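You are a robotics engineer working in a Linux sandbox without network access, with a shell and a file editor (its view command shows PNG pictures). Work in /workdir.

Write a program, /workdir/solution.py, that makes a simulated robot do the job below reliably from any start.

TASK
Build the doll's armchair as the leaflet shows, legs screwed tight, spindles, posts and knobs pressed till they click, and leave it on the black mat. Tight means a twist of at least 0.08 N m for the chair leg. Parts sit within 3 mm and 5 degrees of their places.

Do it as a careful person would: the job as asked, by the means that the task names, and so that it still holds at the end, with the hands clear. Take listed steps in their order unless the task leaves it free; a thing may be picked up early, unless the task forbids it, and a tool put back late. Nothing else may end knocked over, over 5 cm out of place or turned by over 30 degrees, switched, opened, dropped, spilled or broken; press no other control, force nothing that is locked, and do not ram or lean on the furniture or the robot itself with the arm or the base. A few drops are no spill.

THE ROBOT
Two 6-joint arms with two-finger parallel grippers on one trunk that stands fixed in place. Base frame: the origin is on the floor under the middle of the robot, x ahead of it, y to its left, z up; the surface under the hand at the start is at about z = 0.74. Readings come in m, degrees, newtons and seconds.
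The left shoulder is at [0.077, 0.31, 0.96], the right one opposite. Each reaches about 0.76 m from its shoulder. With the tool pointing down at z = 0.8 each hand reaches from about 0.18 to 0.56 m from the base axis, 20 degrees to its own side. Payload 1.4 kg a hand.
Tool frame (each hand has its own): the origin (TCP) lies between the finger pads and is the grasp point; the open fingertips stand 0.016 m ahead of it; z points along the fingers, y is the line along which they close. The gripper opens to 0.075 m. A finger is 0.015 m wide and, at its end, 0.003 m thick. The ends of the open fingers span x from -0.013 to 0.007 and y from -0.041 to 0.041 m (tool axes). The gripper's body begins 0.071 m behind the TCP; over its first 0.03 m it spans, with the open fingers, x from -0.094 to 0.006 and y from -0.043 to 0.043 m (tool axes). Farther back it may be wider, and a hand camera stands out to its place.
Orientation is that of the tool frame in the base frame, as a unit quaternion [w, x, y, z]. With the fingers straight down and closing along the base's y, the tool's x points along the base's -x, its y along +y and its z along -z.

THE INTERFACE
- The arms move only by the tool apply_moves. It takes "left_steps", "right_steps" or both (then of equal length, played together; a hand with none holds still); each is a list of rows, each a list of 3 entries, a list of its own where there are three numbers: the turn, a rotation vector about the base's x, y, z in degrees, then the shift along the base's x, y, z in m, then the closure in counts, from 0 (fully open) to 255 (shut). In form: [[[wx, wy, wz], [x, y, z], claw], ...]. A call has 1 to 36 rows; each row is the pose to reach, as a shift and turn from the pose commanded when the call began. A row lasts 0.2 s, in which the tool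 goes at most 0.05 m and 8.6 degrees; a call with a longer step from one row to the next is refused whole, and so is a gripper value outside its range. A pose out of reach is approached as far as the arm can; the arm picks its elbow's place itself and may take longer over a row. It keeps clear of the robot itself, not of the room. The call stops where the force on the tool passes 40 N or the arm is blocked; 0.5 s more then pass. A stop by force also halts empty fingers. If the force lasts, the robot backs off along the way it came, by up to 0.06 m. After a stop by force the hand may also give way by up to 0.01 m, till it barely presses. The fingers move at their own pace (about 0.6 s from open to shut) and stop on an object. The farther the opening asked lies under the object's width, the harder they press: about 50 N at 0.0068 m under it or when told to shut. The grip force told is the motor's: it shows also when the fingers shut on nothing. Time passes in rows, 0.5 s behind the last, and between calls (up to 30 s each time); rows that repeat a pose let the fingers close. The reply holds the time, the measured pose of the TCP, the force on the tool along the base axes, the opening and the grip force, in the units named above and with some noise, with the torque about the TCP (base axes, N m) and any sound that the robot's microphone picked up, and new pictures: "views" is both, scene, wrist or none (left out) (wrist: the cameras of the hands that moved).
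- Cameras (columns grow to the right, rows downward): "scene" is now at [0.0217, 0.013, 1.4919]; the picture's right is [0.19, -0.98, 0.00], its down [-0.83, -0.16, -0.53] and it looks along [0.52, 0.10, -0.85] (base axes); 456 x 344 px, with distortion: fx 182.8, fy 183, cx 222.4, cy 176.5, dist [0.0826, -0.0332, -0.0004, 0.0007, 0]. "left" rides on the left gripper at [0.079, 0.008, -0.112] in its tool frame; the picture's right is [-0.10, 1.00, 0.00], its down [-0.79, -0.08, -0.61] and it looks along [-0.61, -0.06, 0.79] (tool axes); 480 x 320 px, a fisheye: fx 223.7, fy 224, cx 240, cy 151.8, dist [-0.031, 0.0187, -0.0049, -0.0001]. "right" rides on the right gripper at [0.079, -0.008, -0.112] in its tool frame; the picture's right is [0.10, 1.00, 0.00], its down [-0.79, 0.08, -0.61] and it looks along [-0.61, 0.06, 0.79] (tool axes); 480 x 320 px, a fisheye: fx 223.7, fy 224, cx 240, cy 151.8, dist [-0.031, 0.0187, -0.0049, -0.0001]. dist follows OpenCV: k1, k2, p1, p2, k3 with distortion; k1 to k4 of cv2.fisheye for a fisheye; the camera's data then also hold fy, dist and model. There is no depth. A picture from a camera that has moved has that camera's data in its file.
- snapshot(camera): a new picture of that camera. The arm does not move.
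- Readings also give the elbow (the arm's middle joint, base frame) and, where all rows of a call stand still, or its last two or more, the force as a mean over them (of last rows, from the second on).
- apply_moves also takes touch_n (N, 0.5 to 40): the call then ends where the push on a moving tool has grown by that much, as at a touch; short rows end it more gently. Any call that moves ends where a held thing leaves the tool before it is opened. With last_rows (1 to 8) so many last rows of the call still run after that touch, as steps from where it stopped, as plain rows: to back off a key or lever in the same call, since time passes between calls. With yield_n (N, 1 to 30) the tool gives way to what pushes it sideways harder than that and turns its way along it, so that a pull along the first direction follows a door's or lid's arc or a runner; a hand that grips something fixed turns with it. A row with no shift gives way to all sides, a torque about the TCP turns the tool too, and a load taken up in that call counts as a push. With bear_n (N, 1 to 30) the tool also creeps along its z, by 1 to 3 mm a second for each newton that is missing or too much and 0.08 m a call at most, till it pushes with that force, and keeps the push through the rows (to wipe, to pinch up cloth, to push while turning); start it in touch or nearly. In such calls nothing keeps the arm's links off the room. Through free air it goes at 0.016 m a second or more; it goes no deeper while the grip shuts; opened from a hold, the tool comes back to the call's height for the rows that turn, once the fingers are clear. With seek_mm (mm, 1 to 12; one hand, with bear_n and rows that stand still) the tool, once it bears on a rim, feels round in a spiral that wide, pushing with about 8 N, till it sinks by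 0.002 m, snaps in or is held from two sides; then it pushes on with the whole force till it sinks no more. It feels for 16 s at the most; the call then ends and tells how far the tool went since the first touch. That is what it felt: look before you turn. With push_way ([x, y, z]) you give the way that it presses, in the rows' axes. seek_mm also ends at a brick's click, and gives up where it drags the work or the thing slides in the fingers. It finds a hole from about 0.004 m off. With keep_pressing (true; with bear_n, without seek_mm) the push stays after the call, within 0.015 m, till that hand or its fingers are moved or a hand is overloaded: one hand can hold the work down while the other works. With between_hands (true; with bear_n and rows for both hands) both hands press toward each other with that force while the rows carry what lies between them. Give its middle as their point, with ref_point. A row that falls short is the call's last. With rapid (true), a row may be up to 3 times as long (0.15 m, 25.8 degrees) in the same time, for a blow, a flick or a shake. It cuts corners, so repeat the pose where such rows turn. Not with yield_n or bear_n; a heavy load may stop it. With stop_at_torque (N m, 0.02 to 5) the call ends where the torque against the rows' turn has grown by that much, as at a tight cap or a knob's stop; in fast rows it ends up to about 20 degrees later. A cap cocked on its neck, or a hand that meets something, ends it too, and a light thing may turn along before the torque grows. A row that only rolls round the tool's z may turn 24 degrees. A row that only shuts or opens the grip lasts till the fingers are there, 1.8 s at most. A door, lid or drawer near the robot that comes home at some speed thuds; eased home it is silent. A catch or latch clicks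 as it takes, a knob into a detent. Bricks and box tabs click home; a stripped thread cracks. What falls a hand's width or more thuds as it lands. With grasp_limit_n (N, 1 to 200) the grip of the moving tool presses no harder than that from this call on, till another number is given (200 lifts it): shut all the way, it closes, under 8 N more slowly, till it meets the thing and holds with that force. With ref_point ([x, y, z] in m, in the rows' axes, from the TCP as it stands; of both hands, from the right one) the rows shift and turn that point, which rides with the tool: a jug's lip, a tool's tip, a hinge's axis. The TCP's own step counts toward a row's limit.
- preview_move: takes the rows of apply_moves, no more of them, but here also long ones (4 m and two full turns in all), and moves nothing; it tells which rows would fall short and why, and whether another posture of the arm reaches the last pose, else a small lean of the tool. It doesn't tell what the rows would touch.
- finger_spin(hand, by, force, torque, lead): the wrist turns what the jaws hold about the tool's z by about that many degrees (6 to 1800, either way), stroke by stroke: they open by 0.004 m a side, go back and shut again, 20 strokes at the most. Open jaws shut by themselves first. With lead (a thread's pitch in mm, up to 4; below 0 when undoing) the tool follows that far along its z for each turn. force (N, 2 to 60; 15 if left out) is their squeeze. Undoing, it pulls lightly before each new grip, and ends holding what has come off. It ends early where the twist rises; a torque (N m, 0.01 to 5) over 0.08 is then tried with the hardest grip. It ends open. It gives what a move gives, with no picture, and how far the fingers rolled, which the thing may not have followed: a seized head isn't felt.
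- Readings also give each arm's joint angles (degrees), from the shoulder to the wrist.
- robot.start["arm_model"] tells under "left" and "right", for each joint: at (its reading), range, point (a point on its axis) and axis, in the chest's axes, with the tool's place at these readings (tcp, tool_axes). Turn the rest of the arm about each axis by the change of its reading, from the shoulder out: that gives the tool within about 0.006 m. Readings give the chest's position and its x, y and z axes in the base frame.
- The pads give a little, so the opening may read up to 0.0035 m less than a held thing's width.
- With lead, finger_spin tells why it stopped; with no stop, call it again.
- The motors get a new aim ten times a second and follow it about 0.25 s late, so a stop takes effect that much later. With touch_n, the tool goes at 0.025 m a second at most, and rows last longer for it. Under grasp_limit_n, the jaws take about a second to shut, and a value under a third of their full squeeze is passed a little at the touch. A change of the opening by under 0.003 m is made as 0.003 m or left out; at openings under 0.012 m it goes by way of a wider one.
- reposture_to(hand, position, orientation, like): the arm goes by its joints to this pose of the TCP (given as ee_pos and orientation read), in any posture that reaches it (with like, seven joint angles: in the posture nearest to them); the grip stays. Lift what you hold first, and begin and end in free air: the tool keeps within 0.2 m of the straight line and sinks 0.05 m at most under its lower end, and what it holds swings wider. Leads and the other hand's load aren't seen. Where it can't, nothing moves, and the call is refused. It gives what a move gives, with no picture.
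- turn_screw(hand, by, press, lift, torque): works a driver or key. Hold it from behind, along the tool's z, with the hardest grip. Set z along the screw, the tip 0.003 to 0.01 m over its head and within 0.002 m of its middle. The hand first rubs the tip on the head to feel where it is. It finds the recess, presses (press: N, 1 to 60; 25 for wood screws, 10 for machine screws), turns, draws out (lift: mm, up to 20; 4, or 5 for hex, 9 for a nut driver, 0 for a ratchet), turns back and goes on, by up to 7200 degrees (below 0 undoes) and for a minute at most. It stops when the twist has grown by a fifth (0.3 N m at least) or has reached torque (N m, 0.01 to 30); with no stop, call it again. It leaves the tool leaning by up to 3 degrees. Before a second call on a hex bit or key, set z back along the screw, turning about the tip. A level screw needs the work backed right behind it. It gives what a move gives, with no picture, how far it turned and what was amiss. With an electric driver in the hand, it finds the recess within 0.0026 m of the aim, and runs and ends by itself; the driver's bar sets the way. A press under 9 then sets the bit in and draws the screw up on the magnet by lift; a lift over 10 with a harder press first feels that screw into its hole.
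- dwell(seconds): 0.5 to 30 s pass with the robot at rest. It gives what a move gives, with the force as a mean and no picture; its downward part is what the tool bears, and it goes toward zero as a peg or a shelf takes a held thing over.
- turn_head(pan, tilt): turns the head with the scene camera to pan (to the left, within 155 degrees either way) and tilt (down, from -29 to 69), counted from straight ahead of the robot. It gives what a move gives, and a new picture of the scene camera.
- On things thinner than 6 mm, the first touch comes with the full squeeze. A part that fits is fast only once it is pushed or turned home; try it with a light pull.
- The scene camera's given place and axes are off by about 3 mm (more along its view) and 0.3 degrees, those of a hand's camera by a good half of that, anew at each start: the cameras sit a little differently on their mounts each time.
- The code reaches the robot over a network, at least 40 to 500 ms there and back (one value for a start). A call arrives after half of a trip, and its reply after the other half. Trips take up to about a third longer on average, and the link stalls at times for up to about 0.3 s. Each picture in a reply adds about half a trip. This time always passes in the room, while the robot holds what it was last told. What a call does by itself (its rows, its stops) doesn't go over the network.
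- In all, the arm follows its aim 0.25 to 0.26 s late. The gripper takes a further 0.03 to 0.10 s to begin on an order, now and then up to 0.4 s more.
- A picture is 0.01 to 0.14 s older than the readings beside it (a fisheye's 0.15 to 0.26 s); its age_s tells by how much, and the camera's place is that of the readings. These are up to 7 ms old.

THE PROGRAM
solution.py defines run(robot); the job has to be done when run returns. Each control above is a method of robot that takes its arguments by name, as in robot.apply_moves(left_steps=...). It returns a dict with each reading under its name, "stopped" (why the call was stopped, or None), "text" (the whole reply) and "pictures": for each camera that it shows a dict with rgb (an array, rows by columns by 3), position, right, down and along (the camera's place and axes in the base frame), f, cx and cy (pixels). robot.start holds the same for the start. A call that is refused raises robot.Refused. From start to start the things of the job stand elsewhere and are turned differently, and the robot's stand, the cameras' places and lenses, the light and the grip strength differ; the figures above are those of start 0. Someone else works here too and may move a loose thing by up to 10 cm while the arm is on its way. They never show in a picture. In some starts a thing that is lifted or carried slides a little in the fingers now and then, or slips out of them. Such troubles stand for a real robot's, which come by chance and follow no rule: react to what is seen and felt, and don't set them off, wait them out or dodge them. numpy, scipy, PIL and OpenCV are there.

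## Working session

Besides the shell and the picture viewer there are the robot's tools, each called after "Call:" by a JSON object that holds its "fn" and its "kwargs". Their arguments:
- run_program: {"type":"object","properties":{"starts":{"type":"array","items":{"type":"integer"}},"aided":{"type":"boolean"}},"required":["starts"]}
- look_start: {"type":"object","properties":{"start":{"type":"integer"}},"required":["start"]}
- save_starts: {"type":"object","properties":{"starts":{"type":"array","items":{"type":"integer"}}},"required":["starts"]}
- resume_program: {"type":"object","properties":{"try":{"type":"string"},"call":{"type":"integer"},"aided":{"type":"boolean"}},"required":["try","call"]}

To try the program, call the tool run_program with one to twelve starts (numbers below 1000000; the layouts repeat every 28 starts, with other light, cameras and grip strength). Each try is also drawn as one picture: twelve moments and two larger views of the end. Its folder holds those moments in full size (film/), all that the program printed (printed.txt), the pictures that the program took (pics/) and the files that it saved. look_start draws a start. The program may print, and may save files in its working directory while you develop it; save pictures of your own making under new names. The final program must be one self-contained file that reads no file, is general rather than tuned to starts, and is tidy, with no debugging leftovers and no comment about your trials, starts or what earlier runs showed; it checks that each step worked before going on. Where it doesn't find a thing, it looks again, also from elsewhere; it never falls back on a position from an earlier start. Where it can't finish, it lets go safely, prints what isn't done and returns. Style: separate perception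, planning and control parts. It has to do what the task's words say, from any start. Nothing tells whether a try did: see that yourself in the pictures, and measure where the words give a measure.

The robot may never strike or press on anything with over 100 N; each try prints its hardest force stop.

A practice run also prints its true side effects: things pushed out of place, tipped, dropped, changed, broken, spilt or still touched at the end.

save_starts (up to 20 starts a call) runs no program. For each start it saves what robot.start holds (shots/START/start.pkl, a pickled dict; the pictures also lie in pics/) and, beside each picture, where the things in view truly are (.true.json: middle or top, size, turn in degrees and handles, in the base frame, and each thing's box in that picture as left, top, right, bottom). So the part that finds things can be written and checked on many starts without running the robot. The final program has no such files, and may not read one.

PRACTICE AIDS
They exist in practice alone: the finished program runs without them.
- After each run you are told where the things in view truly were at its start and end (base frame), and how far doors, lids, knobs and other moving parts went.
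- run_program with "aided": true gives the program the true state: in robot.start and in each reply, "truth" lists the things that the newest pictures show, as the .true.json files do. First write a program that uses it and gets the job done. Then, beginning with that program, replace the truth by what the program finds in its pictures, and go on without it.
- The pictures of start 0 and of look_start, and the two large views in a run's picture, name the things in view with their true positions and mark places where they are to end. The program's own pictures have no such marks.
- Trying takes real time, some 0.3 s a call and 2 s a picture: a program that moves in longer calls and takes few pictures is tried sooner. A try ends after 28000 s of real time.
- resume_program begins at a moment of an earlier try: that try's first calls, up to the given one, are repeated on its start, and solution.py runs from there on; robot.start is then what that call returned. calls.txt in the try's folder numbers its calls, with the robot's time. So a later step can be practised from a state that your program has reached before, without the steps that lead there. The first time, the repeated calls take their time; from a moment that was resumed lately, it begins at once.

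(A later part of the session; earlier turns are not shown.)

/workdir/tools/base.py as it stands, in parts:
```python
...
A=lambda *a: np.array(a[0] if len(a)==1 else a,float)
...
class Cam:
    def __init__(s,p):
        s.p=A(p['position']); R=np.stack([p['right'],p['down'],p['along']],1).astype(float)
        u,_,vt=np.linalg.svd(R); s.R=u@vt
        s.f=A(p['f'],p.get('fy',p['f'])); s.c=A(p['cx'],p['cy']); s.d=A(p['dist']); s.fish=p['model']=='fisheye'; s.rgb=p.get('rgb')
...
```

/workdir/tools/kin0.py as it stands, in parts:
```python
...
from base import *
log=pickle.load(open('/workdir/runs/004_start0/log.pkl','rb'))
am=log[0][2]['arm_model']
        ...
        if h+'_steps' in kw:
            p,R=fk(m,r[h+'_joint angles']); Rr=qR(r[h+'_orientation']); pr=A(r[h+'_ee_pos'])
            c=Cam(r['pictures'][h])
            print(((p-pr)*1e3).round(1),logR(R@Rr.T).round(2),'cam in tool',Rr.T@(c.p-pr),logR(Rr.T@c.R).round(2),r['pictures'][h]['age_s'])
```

View /workdir/view/a.png

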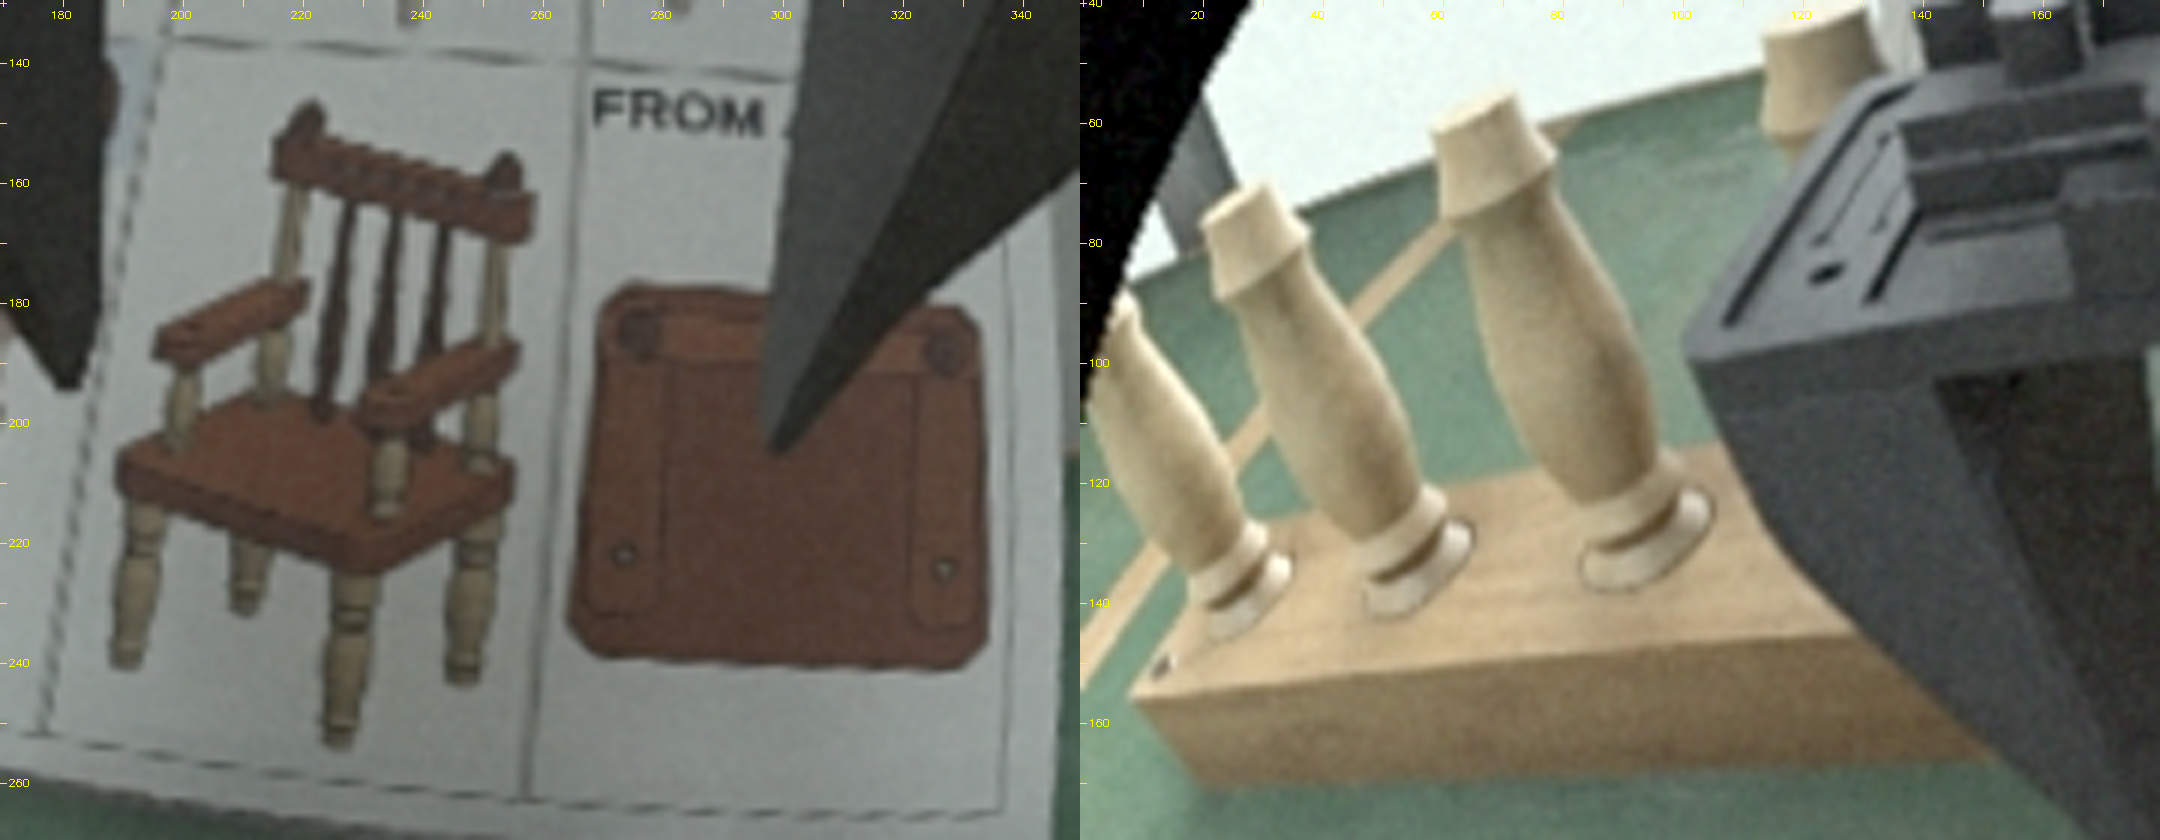

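View /workdir/view/b.png

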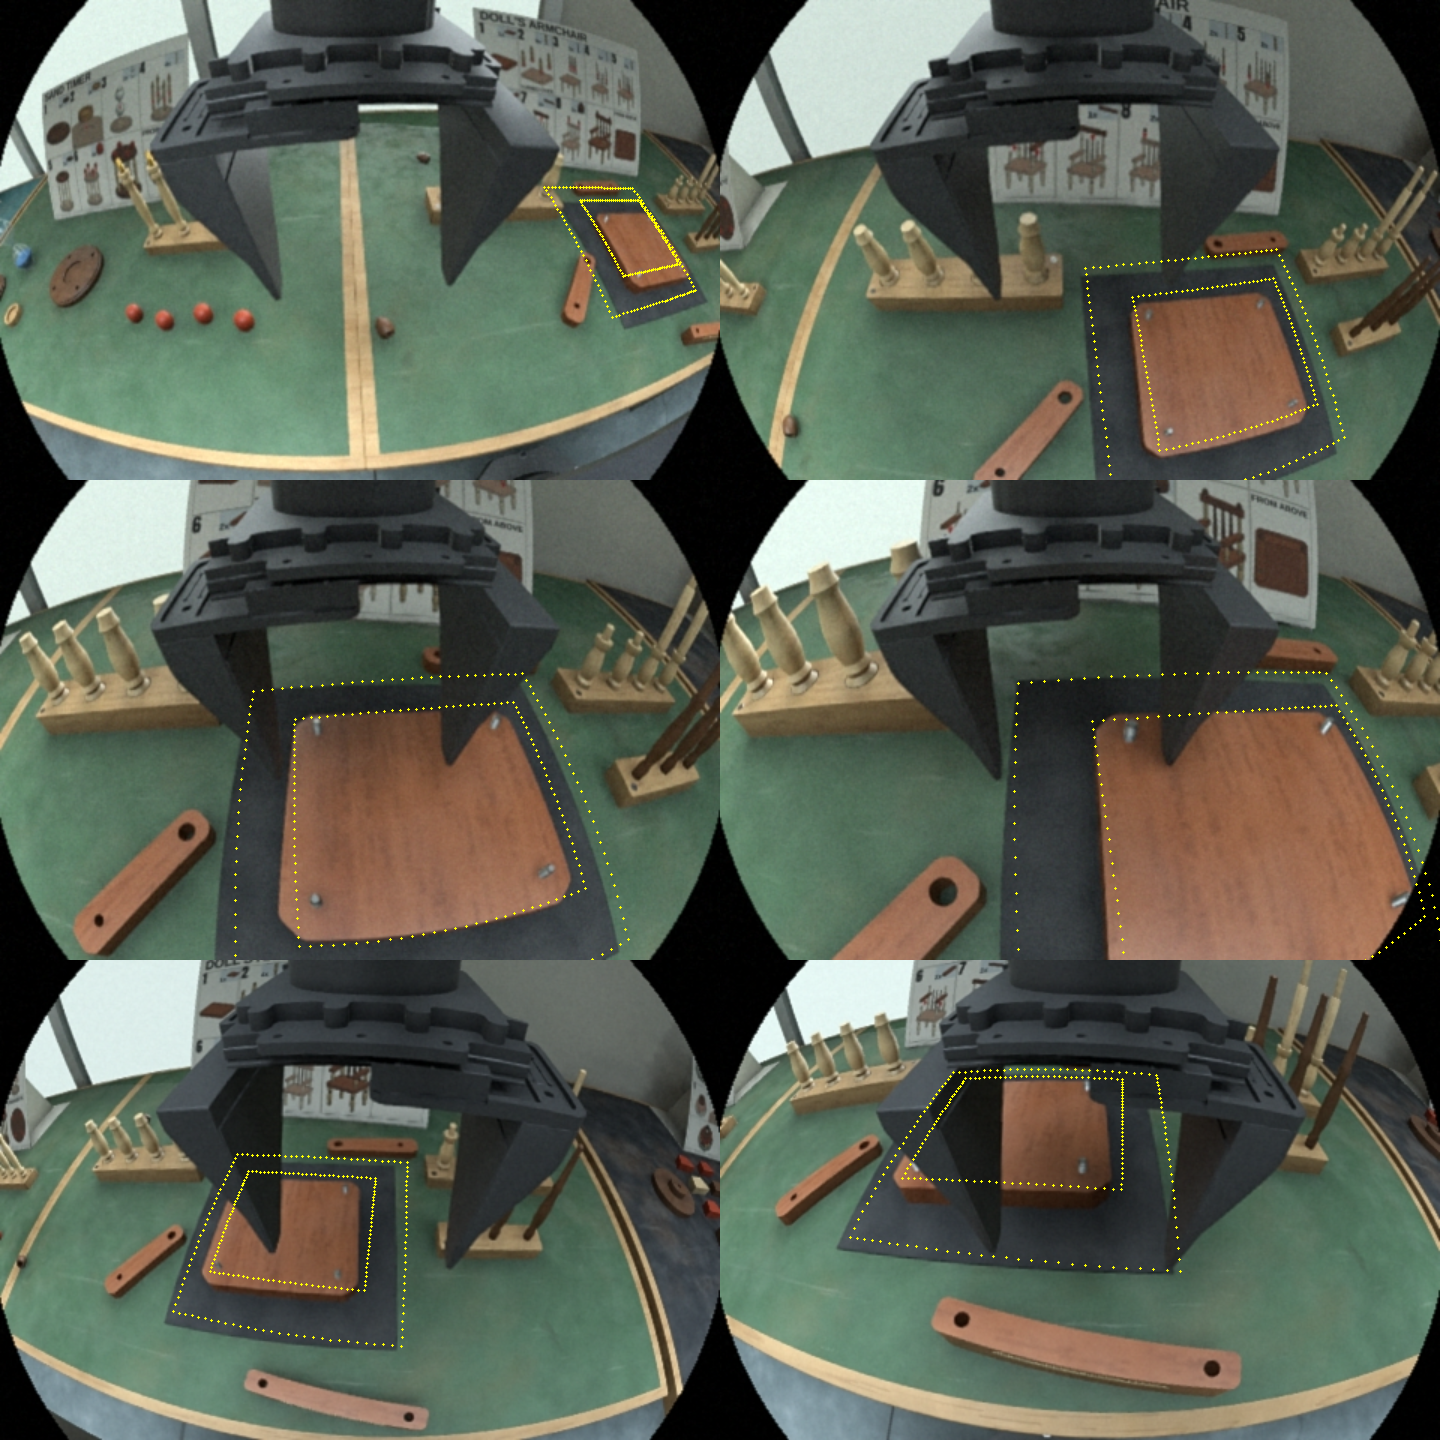

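```bash
mkdir -p /workdir/src; cd /workdir; cat > src/a_geometry.py <<'E'
import itertools
import math

import cv2
import numpy as np
from scipy.ndimage import gaussian_filter1d, maximum_filter1d
from scipy.spatial import ConvexHull
from scipy.spatial.transform import Rotation


# ======================================================================================
# Geometry: poses are 4 x 4 matrices, lengths are metres, angles are degrees.
# ======================================================================================

def vec(*values):
    return np.array(values[0] if len(values) == 1 else values, float)


def unit(v):
    return v / (np.linalg.norm(v, axis=-1, keepdims=True) + 1e-12)


def length(v):
    return float(np.linalg.norm(v))


def wrap(angle, period=360.0):
    return (angle + period / 2) % period - period / 2


def pose(position=(0, 0, 0), rotation=None):
    out = np.eye(4)
    out[:3, 3] = position
    if rotation is not None:
        out[:3, :3] = rotation
    return out


def shift(x=0.0, y=0.0, z=0.0):
    return pose((x, y, z))


def rotation_of(rotvec):
    return cv2.Rodrigues(np.radians(vec(rotvec)))[0]


def rotvec_of(rotation):
    return np.degrees(Rotation.from_matrix(rotation).as_rotvec())


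def turn(x=0.0, y=0.0, z=0.0):
    return pose(rotation=rotation_of((x, y, z)))


def turn_about(point, rotvec):
    return pose(point) @ turn(*rotvec) @ pose(-vec(point))


def inverse(T):
    return pose(-T[:3, :3].T @ T[:3, 3], T[:3, :3].T)


def carry(T, points):
    return np.asarray(points, float) @ T[:3, :3].T + T[:3, 3]


def origin(T):
    return T[:3, 3].copy()


def heading(direction):
    return math.degrees(math.atan2(direction[1], direction[0]))


def angle_between(a, b):
    return math.degrees(math.acos(np.clip(unit(a) @ unit(b), -1, 1)))


def swing(a, b):
    """The shortest rotation vector that turns direction a into direction b."""
    return unit(np.cross(a, b)) * angle_between(a, b)


def blend(A, B, share):
    rotvec = rotvec_of(B[:3, :3] @ A[:3, :3].T)
    return pose(origin(A) + share * (origin(B) - origin(A)), rotation_of(share * rotvec) @ A[:3, :3])


def gap(A, B):
    """Distance and angle between two poses."""
    return length(origin(A) - origin(B)), length(rotvec_of(B[:3, :3] @ A[:3, :3].T))


def twist_of(T):
    return np.r_[np.radians(rotvec_of(T[:3, :3])), T[:3, 3]]


def pose_of(twist):
    return pose(twist[3:], rotation_of(np.degrees(twist[:3])))


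def spread(tilt=0.0, yaw=0.0, xy=0.0, z=0.0):
    """Square root of a pose covariance, in the pose's own axes."""
    return np.diag(np.r_[np.radians([tilt, tilt, yaw]), xy, xy, z])


class Frame:
    """An uncertain pose, given relative to a parent frame or to the robot's base."""

    def __init__(self, local, doubt=None, parent=None):
        self.local, self.doubt, self.parent = local, doubt, parent

    @property
    def T(self):
        return self.local if self.parent is None else self.parent.T @ self.local

    @property
    def position(self):
        return origin(self.T)

    def lineage(self):
        return [self] + (self.parent.lineage() if self.parent else [])

    def attach(self, parent):
        T = self.T
        self.parent, self.local = parent, T if parent is None else inverse(parent.T) @ T


class Solid:
    """A convex solid, given by its corners."""

    def __init__(self, corners, material=None):
        self.corners, self.material = vec(corners), material
        self.planes = np.unique(ConvexHull(self.corners).equations.round(7), axis=0)
        self.centre = (self.corners.min(0) + self.corners.max(0)) / 2
        self.radius = np.linalg.norm(self.corners - self.centre, axis=1).max()

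    def range_along(self, eye, rays):
        """Distance from the eye at which each ray enters the solid; infinite if it misses."""
        height = self.planes[:, :3] @ eye + self.planes[:, 3]
        rate = rays @ self.planes[:, :3].T
        crossing = -height / np.where(np.abs(rate) < 1e-9, 1e-9, rate)
        enter = np.where(rate < 0, crossing, 0).max(1)
        leave = np.where(rate >= 0, crossing, np.inf).min(1)
        return np.where(enter < leave, enter, np.inf)

    def clearance(self, points):
        return (points @ self.planes[:, :3].T + self.planes[:, 3]).max(-1)

    def outline(self, eye, pitch):
        return []


def line_samples(a, b, eye, pitch):
    count = int(length(b - a) / (pitch * min(length(a - eye), length((a + b) / 2 - eye), length(b - eye))) + 0.5)
    points = a + np.outer((np.arange(count) + 0.5) / max(count, 1), b - a)
    return points, np.tile(unit(b - a), (count, 1))


def ring_samples(centre, radius, eye, pitch):
    count = int(np.clip(2 * np.pi * radius / (0.6 * pitch * length(centre - eye)), 6, 24))
    around = np.arange(count) * 2 * np.pi / count
    outward = np.c_[np.cos(around), np.sin(around), np.zeros(count)]
    return centre + radius * outward, np.cross([0, 0, 1], outward)


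class Board(Solid):
    """A rectangular board with cut corners. Holes are (x, y, radius, faces), faces being +1 and/or -1."""

    def __init__(self, size, material, cut=0.0, centre=(0, 0, 0), holes=()):
        x, y, z = vec(size) / 2
        plan = [(x, y), (-x, y), (-x, -y), (x, -y)] if not cut else [
            (x, y - cut), (x - cut, y), (cut - x, y), (-x, y - cut),
            (-x, cut - y), (cut - x, -y), (x - cut, -y), (x, cut - y)]
        self.size, self.holes = vec(size), holes
        self.faces = {side: np.c_[plan, np.full(len(plan), side * z)] + centre for side in (1, -1)}
        super().__init__(np.vstack(list(self.faces.values())), material)

    def outline(self, eye, pitch):
        top = self.faces[1]
        walls = np.cross(np.roll(top, -1, 0) - top, [0, 0, 1])
        wall_seen = ((eye - top) * walls).sum(1) > 0
        edges = []
        for side, face in self.faces.items():
            face_seen = (eye[2] - face[0, 2]) * side > 0
            for i in range(len(face)):
                thin = self.size[2] < 0.003 and (side > 0) == wall_seen[i]
                if (face_seen or wall_seen[i]) and not thin:
                    edges.append(line_samples(face[i], face[(i + 1) % len(face)], eye, pitch))
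            for x, y, radius, sides in self.holes:
                if face_seen and side in sides:
                    edges.append(ring_samples(vec(x, y, face[0, 2]), radius, eye, pitch))
        for i in np.flatnonzero(wall_seen != np.roll(wall_seen, 1)):
            edges.append(line_samples(self.faces[-1][i], top[i], eye, pitch))
        return edges


class Turning:
    """A lathe-turned solid about a z axis; the profile lists (z, radius) in millimetres."""

    def __init__(self, profile, material, foot=(0, 0, 0)):
        self.z, self.r = vec(profile).T / 1000
        self.material, self.foot = material, vec(foot)
        self.centre = self.foot + (0, 0, (self.z[0] + self.z[-1]) / 2)
        self.radius = math.hypot((self.z[-1] - self.z[0]) / 2, self.r.max())

    def radius_at(self, z):
        return np.interp(z, self.z, self.r, left=-1, right=-1)

    def range_along(self, eye, rays):
        eye = eye - self.foot
        level = (rays[:, :2] ** 2).sum(1) + 1e-12
        nearest = -(rays[:, :2] @ eye[:2]) / level
        climb = np.where(np.abs(rays[:, 2]) < 1e-9, 1e-9, rays[:, 2])
        ends = np.sort((self.z[[0, -1]] - eye[2]) / climb[:, None], axis=1)
        half = self.r.max() / np.sqrt(level)
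        first, last = np.maximum(nearest - half, ends[:, 0]), np.minimum(nearest + half, ends[:, 1])
        ranges = first[:, None] + (last - first)[:, None] * np.linspace(0.01, 0.99, 11)
        points = eye + rays[:, None] * ranges[..., None]
        inside = np.hypot(points[..., 0], points[..., 1]) < self.radius_at(points[..., 2])
        return np.where(inside & (last > first)[:, None] & (ranges > 0), ranges, np.inf).min(1)

    def clearance(self, points):
        points = points - self.foot
        z = np.clip(points[..., 2], self.z[0], self.z[-1])
        radial = np.hypot(points[..., 0], points[..., 1]) - self.radius_at(z)
        beyond = np.abs(points[..., 2] - z)
        return np.where(beyond > 0, np.hypot(np.maximum(radial, 0), beyond), radial)

    def outline(self, eye, pitch):
        eye = eye - self.foot
        step = 0.7 * pitch * length(eye + self.foot - self.centre)
        z = np.arange(self.z[0] + step / 2, self.z[-1], step)
        piece = np.searchsorted(self.z, z) - 1
        slope = (np.diff(self.r) / np.maximum(np.diff(self.z), 1e-9))[piece]
        radius = self.radius_at(z)
        cosine = (radius + slope * (eye[2] - z)) / (length(eye[:2]) + 1e-9)
        on = np.abs(cosine) < 0.95
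        edges = []
        for side in (1, -1):
            around = math.atan2(eye[1], eye[0]) + side * np.arccos(cosine[on])
            outward = np.c_[np.cos(around), np.sin(around), np.zeros(on.sum())]
            edges.append((outward * radius[on, None] + np.outer(z[on], (0, 0, 1)),
                          unit(outward * slope[on, None] + (0, 0, 1))))
        for end, side in ((0, -1), (-1, 1)):
            points, tangents = ring_samples(vec(0, 0, self.z[end]), self.r[end], eye, pitch)
            face_seen = (eye[2] - self.z[end]) * side > 0
            on = (((eye - points)[:, :2] * points[:, :2]).sum(1) > 0) != face_seen
            edges.append((points[on], tangents[on]))
        return [(points + self.foot, tangents) for points, tangents in edges]


class Thing(Frame):
    """A rigid thing made of solids."""

    def __init__(self, name, shapes, local, doubt=None, parent=None):
        super().__init__(local, doubt, parent)
        self.name, self.shapes = name, shapes

    def clearance(self, points):
        points = carry(inverse(self.T), points)
        return np.min([shape.clearance(points) for shape in self.shapes], axis=0)
E
cat > src/c_vision.py <<'E'


# ======================================================================================
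# Perception: cameras, and fitting the outlines of known things to pictures.
# ======================================================================================

class View(Frame):
    """A picture and the pose of the camera that took it."""

    def __init__(self, picture, local=None, doubt=None, parent=None):
        super().__init__(self.reported(picture) if local is None else local, doubt, parent)
        self.focal = vec(picture["f"], picture.get("fy", picture["f"]))
        self.middle = vec(picture["cx"], picture["cy"])
        self.dist = vec(picture["dist"])
        self.fisheye = picture["model"] == "fisheye"
        self.rgb = np.asarray(picture["rgb"], np.float32)
        self.size = vec(self.rgb.shape[1], self.rgb.shape[0])
        self.smooth = cv2.GaussianBlur(self.rgb, (0, 0), 0.6)

    @staticmethod
    def reported(picture):
        u, _, vt = np.linalg.svd(np.stack([picture[k] for k in ("right", "down", "along")], 1))
        return pose(picture["position"], u @ vt)

    def _bend(self, r):
        k = self.dist
        if self.fisheye:
            return 1 + r ** 2 * (k[0] + r ** 2 * (k[1] + r ** 2 * (k[2] + r ** 2 * k[3])))
        r = np.minimum(r, 1.7)
        return 1 + r ** 2 * (k[0] + r ** 2 * (k[1] + r ** 2 * k[4]))

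    def _skew(self, m):
        if self.fisheye:
            return 0.0
        x, y, (p1, p2) = m[..., 0], m[..., 1], self.dist[2:4]
        return np.stack([2 * p1 * x * y + p2 * (3 * x * x + y * y), p1 * (x * x + 3 * y * y) + 2 * p2 * x * y], -1)

    def project(self, points):
        local = carry(inverse(self.T), points)
        off = np.hypot(local[..., 0], local[..., 1]) + 1e-12
        r = np.arctan2(off, local[..., 2])
        if not self.fisheye:
            r = np.tan(np.minimum(r, 1.3))
        m = local[..., :2] * (r / off)[..., None]
        return (m * self._bend(r)[..., None] + self._skew(m)) * self.focal + self.middle + PIXEL_ORIGIN

    def rays(self, pixels):
        bent = (np.asarray(pixels, float) - self.middle - PIXEL_ORIGIN) / self.focal
        m = bent
        for _ in range(6):
            m = (bent - self._skew(m)) / self._bend(np.linalg.norm(m, axis=-1))[..., None]
        r = np.linalg.norm(m, axis=-1, keepdims=True) + 1e-12
        angle = r if self.fisheye else np.arctan(r)
        return np.concatenate([m / r * np.sin(angle), np.cos(angle)], -1) @ self.T[:3, :3].T

    def on_level(self, pixels, z):
        rays = self.rays(pixels)
        return self.position + rays * ((z - self.position[2]) / rays[..., 2:])

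    def shows(self, pixels, margin=3):
        inside = ((pixels > margin) & (pixels < self.size - 1 - margin)).all(-1)
        if self.fisheye:
            inside &= np.linalg.norm(pixels - self.size / 2, axis=-1) < 0.49 * self.size[0] - margin
        return inside

    def colours(self, pixels):
        pixels = np.asarray(pixels, np.float32)
        grid = pixels.reshape(len(pixels), -1, 2)
        found = cv2.remap(self.smooth, grid, None, cv2.INTER_CUBIC, borderMode=cv2.BORDER_REPLICATE)
        return found.reshape(pixels.shape[:-1] + (3,))


def tint(rgb):
    """Log colour ratios. Their differences do not depend on brightness or colour cast."""
    log = np.log(np.maximum(rgb, 0) + 6.0)
    return np.stack([log[..., 0] - log[..., 1], log[..., 1] - log[..., 2]], -1)


def cast(eye, rays, things):
    """For each ray, the range and the tint of the first thing that it meets."""
    ranges, tints = np.full(len(rays), np.inf), np.full((len(rays), 2), np.nan)
    for thing in things:
        back = inverse(thing.T)
        local_eye, local_rays = carry(back, eye), rays @ back[:3, :3].T
        for shape in thing.shapes:
            to_centre = shape.centre - local_eye
            near = np.flatnonzero(to_centre @ to_centre - np.maximum(local_rays @ to_centre, 0) ** 2 < shape.radius ** 2)
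            if len(near):
                met = shape.range_along(local_eye, local_rays[near])
                first = met < ranges[near]
                ranges[near[first]] = met[first]
                tints[near[first]] = TINTS.get(shape.material, np.nan)
    return ranges, tints


class Outline:
    """Points on the outlines that some things should show in a view, and the edges found across them."""

    STEP = 0.5

    def __init__(self, view, things, scene, pitch=4.0):
        self.view, self.things = view, things
        points, tangents, owners = [np.zeros((0, 3))], [np.zeros((0, 3))], [np.zeros(0, int)]
        for index, thing in enumerate(things):
            T = thing.T
            eye = carry(inverse(T), view.position)
            for shape in thing.shapes:
                for p, t in shape.outline(eye, pitch / view.focal[0]):
                    points.append(carry(T, p))
                    tangents.append(t @ T[:3, :3].T)
                    owners.append(np.full(len(p), index))
        points, tangents, owners = map(np.concatenate, (points, tangents, owners))
        pixels = view.project(points)
        on = view.shows(pixels)
        points, tangents, owners, pixels = points[on], tangents[on], owners[on], pixels[on]
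        along = unit(view.project(points + 1e-4 * tangents) - pixels)
        normals = along[:, ::-1] * (1, -1)
        depth = np.linalg.norm(points - view.position, axis=1)
        sides = [cast(view.position, view.rays(pixels + side * normals), scene) for side in (-2.0, 2.0)]
        slack = 0.004 + 0.03 * depth
        on = (np.minimum(sides[0][0], sides[1][0]) > depth - 3 * slack) & (np.maximum(sides[0][0], sides[1][0]) > depth - slack)
        self.points, self.owners, self.pixels = points[on], owners[on], pixels[on]
        self.along, self.normals = along[on], normals[on]
        self.contrast = (sides[1][1] - sides[0][1])[on]

    def jacobian(self, frames):
        """How far each point moves across its edge, in pixels, for a twist of each frame."""
        moved = [self.view.project(self.points + 1e-5 * axis) - self.pixels for axis in np.eye(3)]
        gradient = np.stack([(m * self.normals).sum(1) for m in moved], 1) / 1e-5
        blocks = []
        for frame in frames:
            T = frame.T
            moves = vec([frame in thing.lineage() for thing in self.things])[self.owners] - (frame in self.view.lineage())
            block = np.c_[np.cross(self.points - origin(T), gradient) @ T[:3, :3], gradient @ T[:3, :3]]
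            blocks.append(block * moves[:, None])
        return blocks

    def edges(self, reach):
        """For offsets across each point: how well an edge there suits it, and that edge's exact offset."""
        offsets = np.arange(-reach - 2, reach + 2 + self.STEP, self.STEP)
        if not len(self.pixels):
            return np.zeros((0, len(offsets) - 8)), np.zeros((0, len(offsets) - 8))
        line = self.pixels[:, None] + offsets[:, None] * self.normals[:, None]
        strips = [self.view.colours(line + k * self.along[:, None]) for k in (-1.2, 0, 1.2)]
        profile = np.mean(strips, 0)
        brightness = (profile[:, 8:] + profile[:, :-8]).mean(-1) / 2
        slope = np.linalg.norm(profile[:, 2:] - profile[:, :-2], axis=-1)
        before, here, after = slope[:, 2:-4], slope[:, 3:-3], slope[:, 4:-2]
        peak = (here > before) & (here >= after)
        exact = offsets[4:-4] + self.STEP * np.where(peak, (after - before) / (2 * (2 * here - before - after) + 1e-6), 0)
        askew = np.linalg.norm(strips[2] - strips[0], axis=-1)[:, 4:-4] / 2.4
        strength = np.maximum(here - 0.7 * askew - 1.5, 0) / (2.5 + 0.04 * brightness)
        hue = tint(profile)
        misfit = np.linalg.norm(hue[:, 8:] - hue[:, :-8] - self.contrast[:, None], axis=-1)
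        allowed = 0.1 + 0.4 * np.linalg.norm(self.contrast, axis=-1, keepdims=True)
        suits = np.nan_to_num(0.1 + 0.9 * np.exp(-0.5 * (misfit / allowed) ** 2), nan=0.6)
        return peak * self.view.shows(line[:, 4:-4], 1) * suits * strength ** 2 / (1 + strength ** 2), exact

    def support(self, thing=None):
        """The share of a thing's outline that the picture bears out, and the number of points judged."""
        on = np.ones(len(self.points), bool) if thing is None else self.owners == self.things.index(thing)
        if not on.any():
            return 0.0, 0
        merit, exact = self.edges(2)
        return float(np.minimum(2 * merit * (np.abs(exact) < 1.0), 1).max(1)[on].mean()), int(on.sum())


def best_offsets(J, mean, merit, exact, reach, trials):
    """The unknowns x, with prior N(mean, I), for which the offsets J x meet the most edges."""
    rows = np.arange(len(J))
    starts = [np.zeros(len(mean))]
    width = 1.5
    if trials:
        width = max(1.5, reach / 7)
        field = gaussian_filter1d(maximum_filter1d(merit, int(2 * width) | 1, axis=1), 2 * width, axis=1)
        guesses = mean + np.random.default_rng(0).standard_normal((trials, len(mean))) * 1.2
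        some = rows[::1 + len(rows) // 500]
        cells = np.clip((guesses @ J[some].T + reach) / Outline.STEP + 0.5, 0, field.shape[1] - 1).astype(int)
        starts += list(guesses[np.argsort(-field[some, cells].sum(1))[:7]])
    order = np.argsort(-merit, axis=1)[:, :6]
    merit, exact = merit[rows[:, None], order], exact[rows[:, None], order]
    results = []
    for x in starts:
        for sigma in np.geomspace(width * 1.3, 0.55, 9 if trials else 5):
            weight = merit * np.exp(-0.5 * ((exact - (J @ x)[:, None]) / sigma) ** 2)
            score = np.log1p(weight.sum(1) / 0.15).sum()
            weight /= weight.sum(1, keepdims=True) + 0.15
            noise = max(EDGE_NOISE, sigma) ** 2
            information = J.T @ (J * weight.sum(1)[:, None]) / noise
            x = np.linalg.solve(information + np.eye(len(x)), J.T @ (weight * exact).sum(1) / noise + mean)
        results.append((0.3 * score - 0.5 * length(x - mean) ** 2, x, information))
    return max(results, key=lambda result: result[0])[1:]


def fit(frames, sightings, rounds=3):
    """Adjust uncertain frames so that outlines meet edges. A sighting is (view, things to match, things that hide)."""
    priors = [frame.local for frame in frames]
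    roots = [frame.doubt for frame in frames]
    state = np.zeros(6 * len(frames))
    for attempt in range(rounds):
        outlines = [Outline(*sighting) for sighting in sightings]
        J = np.vstack([np.hstack([block @ root for block, root in zip(outline.jacobian(frames), roots)])
                       for outline in outlines])
        if not len(J):
            return outlines
        wide = float(np.clip(3 * np.percentile(np.linalg.norm(J, axis=1), 80), 4, 30))
        reach = int(wide if attempt == 0 else 4 if attempt == rounds - 1 else max(4, wide / 3))
        merit, exact = map(np.vstack, zip(*[outline.edges(reach) for outline in outlines]))
        step, information = best_offsets(J, -state, merit, exact, reach, 1500 if attempt == 0 and reach > 4 else 0)
        state += step
        for i, frame in enumerate(frames):
            frame.local = priors[i] @ pose_of(roots[i] @ state[6 * i:6 * i + 6])
    covariance = np.linalg.inv(information + np.eye(len(state)))
    for i, frame in enumerate(frames):
        frame.doubt = roots[i] @ np.linalg.cholesky(covariance[6 * i:6 * i + 6, 6 * i:6 * i + 6])
    return [Outline(*sighting) for sighting in sightings]
E
cat > tools/draw.py <<'E'
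def draw(o,sc=2,up=True,gamma=0.75):
    v=o.view; im=(255*(v.rgb[...,::-1]/255.)**gamma).astype(np.uint8)
    im=cv2.resize(im,None,fx=sc,fy=sc,interpolation=cv2.INTER_CUBIC)
    if len(o.pixels):
        m,e=o.edges(2); good=np.minimum(2*m*(np.abs(e)<1),1).max(1)
        for u,g in zip(o.pixels,good):
            c=tuple(np.round((u+.5)*sc-.5).astype(int)); cv2.circle(im,c,1,(0,255,255) if g>0.5 else (255,0,255),-1)
    return np.ascontiguousarray(im[::-1,::-1]) if v.fisheye and up else im
def sheet(ims,path,cols=2):
    ims=list(ims)
    H=max(i.shape[0] for i in ims); W=max(i.shape[1] for i in ims)
    ims=[cv2.copyMakeBorder(i,0,H-i.shape[0],0,W-i.shape[1],0) for i in ims]
    while len(ims)%cols: ims.append(np.zeros_like(ims[0]))
    cv2.imwrite(path,np.vstack([np.hstack(ims[i:i+cols]) for i in range(0,len(ims),cols)]))
E
cat > t1.py <<'E'
import pickle,time
for f in ('src/a_geometry.py','src/c_vision.py','tools/draw.py'): exec(open(f).read())
np.set_printoptions(precision=4, suppress=True, linewidth=200)
PIXEL_ORIGIN=-0.5; EDGE_NOISE=1.0
TINTS=dict(bench=(-0.3,0.2),mat=(-0.05,-0.1),maple=(0.12,0.35),rack=(0.2,0.45),cherry=(0.45,0.3),walnut=(0.35,0.3),robot=(-0.03,-0.05))
log=pickle.load(open('runs/004_start0/log.pkl','rb'))
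mat=Thing('mat',[Board((.25,.25,.002),'mat',centre=(0,0,.001))],shift(.43,-.012,.74))
bench=Thing('bench',[Board((.62,.88,.02),'bench',centre=(.1,0,-.01))],shift(.43,-.012,.74))
seat=Thing('seat',[Board((.15,.168,.018),'cherry',cut=0.012,centre=(0,0,.009))],shift(.429,-.0125,.742))
def hand_pose(r,h): return pose(r[h+'_ee_pos'],Rotation.from_quat(np.roll(r[h+'_orientation'],-1)).as_matrix())
ims=[];out={}
for i,(name,kw,r,cmd) in enumerate(log):
    for h in ('left','right'):
        if h not in r.get('pictures',{}): continue
        H=hand_pose(r,h); hand=Frame(H,spread(2.5,2.5,.004,.004)); pic=r['pictures'][h]
        v=View(pic,inverse(H)@View.reported(pic),parent=hand)
        t=time.time()
        o=fit([hand],[(v,[mat,seat],[mat,seat,bench])],4)[0]
        d=hand.T@inverse(H)
        print(i,h,'dp',((hand.position-origin(H))*1e3).round(1),'dR',rotvec_of(d[:3,:3]).round(2),'tool',rotvec_of((inverse(H)@hand.T)[:3,:3]).round(2),np.round(o.support(),2),r[h+'_joint angles'],round(time.time()-t,2))
        if i in (7,8,9,15,16,17): ims.append(draw(o))
        out[i,h]=v
sheet(ims,'view/a.png')
E
python3 t1.py
```

```text
0 left dp [-3.3  8.9  2.1] dR [ 1.01 -3.62  1.94] tool [-0.99 -3.6  -1.98] [  0.91 188.  ] [-30.2, 5.5, 0.0, 102.9, 71.3, 90.7, -29.9] 0.04
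0 right dp [1.4 0.1 0.4] dR [-0.52  0.23 -2.88] tool [0.52 0.24 2.88] [  0.88 188.  ] [-36.6, 5.5, 0.0, 97.2, 77.0, 90.3, -36.3] 0.04
1 left dp [0. 0. 0.] dR [0. 0. 0.] tool [0. 0. 0.] [0. 0.] [14.9, 51.3, 0.0, 49.7, 35.9, 100.3, 10.3] 0.0
2 left dp [0.1 0.  0.1] dR [ 0.01 -0.06 -0.02] tool [ 0.   -0.06  0.02] [ 0.06 10.  ] [16.6, 44.5, 0.0, 82.6, 10.1, 101.5, 11.7] 0.01
3 left dp [0. 0. 0.] dR [0. 0. 0.] tool [0. 0. 0.] [0. 0.] [23.0, 67.8, 0.0, 19.6, 49.9, 105.7, 16.2] 0.0
4 left dp [0. 0. 0.] dR [0. 0. 0.] tool [0. 0. 0.] [0. 0.] [25.0, 48.1, 0.0, 74.0, 14.0, 107.0, 17.9] 0.0
5 left dp [0. 0. 0.] dR [0. 0. 0.] tool [0. 0. 0.] [0. 0.] [28.4, 71.7, 0.0, 17.6, 50.0, 109.3, 20.6] 0.0
6 left dp [-3.6 -1.  -1.6] dR [-3.13  1.83  0.73] tool [ 1.61  1.79 -2.81] [ 1. 42.] [31.2, 52.8, 0.0, 70.6, 14.1, 111.1, 22.9] 0.02
7 left dp [-4.8 -4.5  0.1] dR [-1.64 -2.69  1.98] tool [ 1.67 -2.64 -2.01] [  0.87 288.  ] [23.0, 42.4, 0.0, 57.2, 81.4, 90.6, 23.2] 0.05
8 left dp [-4.9 -4.2 -0.9] dR [-1.85 -2.35  2.22] tool [ 1.84 -2.34 -2.24] [  0.69 378.  ] [33.2, 57.7, 0.0, 53.9, 68.7, 90.5, 33.0] 0.06
9 left dp [-6.  -2.5 -1.3] dR [-2.   -2.86  1.93] tool [ 2.01 -2.84 -1.96] [  0.62 324.  ] [25.7, 66.8, 0.0, 47.5, 65.7, 90.4, 26.0] 0.05
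10 left dp [-0.2  0.1 -0.6] dR [-2.08 -2.54  2.05] tool [ 2.07 -2.57 -2.03] [  0.71 348.  ] [14.5, 41.2, 0.0, 98.6, 40.0, 89.4, 14.2] 0.06
11 left dp [ 0.8 -1.5  5.2] dR [-1.78 -3.15  1.12] tool [ 1.   -3.15 -1.84] [  0.84 186.  ] [4.9, 20.1, 0.0, 128.0, 2.5, 92.3, 4.4] 0.03
12 left dp [ 0.4  1.3 -1.1] dR [ 0.71 -3.87  2.13] tool [-0.72 -3.88 -2.1 ] [ 0.83 74.  ] [-24.9, 37.2, 0.0, 96.1, 46.0, 89.5, -24.6] 0.03
13 left dp [ 0.5  0.7 -0.8] dR [ 0.65 -3.43  2.29] tool [-0.68 -3.43 -2.28] [ 0.77 57.  ] [-25.8, 39.0, 0.0, 103.0, 37.1, 89.5, -25.6] 0.03
14 left dp [-0.9 10.4 -0.2] dR [ 0.67 -3.42  1.69] tool [-0.64 -3.44 -1.65] [  0.91 184.  ] [-32.4, 11.0, 0.0, 107.8, 62.0, 89.6, -32.3] 0.04
15 right dp [ 3.  -3.  -3.4] dR [-0.43 -1.13 -2.88] tool [ 0.43 -1.16  2.87] [  0.78 297.  ] [35.4, 16.0, 0.0, 93.2, 70.6, 89.5, 35.3] 0.05
16 right dp [ 4.3 -3.4 -3.2] dR [-0.52 -1.12 -2.78] tool [ 0.54 -1.16  2.76] [  0.58 396.  ] [39.9, 25.9, 0.0, 112.0, 41.3, 89.5, 39.8] 0.06
17 right dp [ 2.  -0.8 -1.7] dR [ 0.96 -0.87 -2.59] tool [ 0.43 -0.88  2.72] [  0.81 409.  ] [34.2, 1.0, 0.0, 133.5, 20.4, 105.8, 30.6] 0.06
18 right dp [-0.4 -2.4  2.5] dR [ 0.55 -0.   -3.24] tool [1.11 0.02 3.09] [  0.84 298.  ] [12.8, -8.2, 0.0, 143.1, 16.3, 96.8, 11.3] 0.05
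19 right dp [ 2.5 -0.8 -2.5] dR [ 0.96 -0.61 -2.6 ] tool [ 0.43 -0.59  2.74] [  0.84 229.  ] [12.3, -16.7, 0.0, 122.4, 45.7, 96.5, 10.8] 0.04
20 right dp [ 1.   1.7 -1.2] dR [ 0.98 -0.53 -2.65] tool [ 0.49 -0.52  2.79] [ 0.98 74.  ] [7.6, 19.4, 0.0, 84.2, 46.3, 94.2, 6.7] 0.02
21 right dp [0. 0. 0.] dR [0. 0. 0.] tool [0. 0. 0.] [0. 0.] [25.6, 43.8, 0.0, 51.5, 42.4, 107.5, 18.6] 0.0
22 right dp [0. 0. 0.] dR [0. 0. 0.] tool [0. 0. 0.] [0. 0.] [23.5, 67.9, 0.0, 17.0, 51.8, 106.7, 17.4] 0.0
23 right dp [1.7 0.1 1.1] dR [ 1.19 -0.78 -1.82] tool [ 0.4  -0.77  2.14] [1. 8.] [25.5, 50.2, 0.0, 71.7, 17.3, 107.5, 18.5] 0.02
24 right dp [ 3.3  1.4 -0.3] dR [ 0.8  -3.   -2.77] tool [ 0.27 -2.99  2.88] [ 1. 63.] [25.2, 63.2, 0.0, 20.2, 77.2, 99.1, 23.5] 0.02
```

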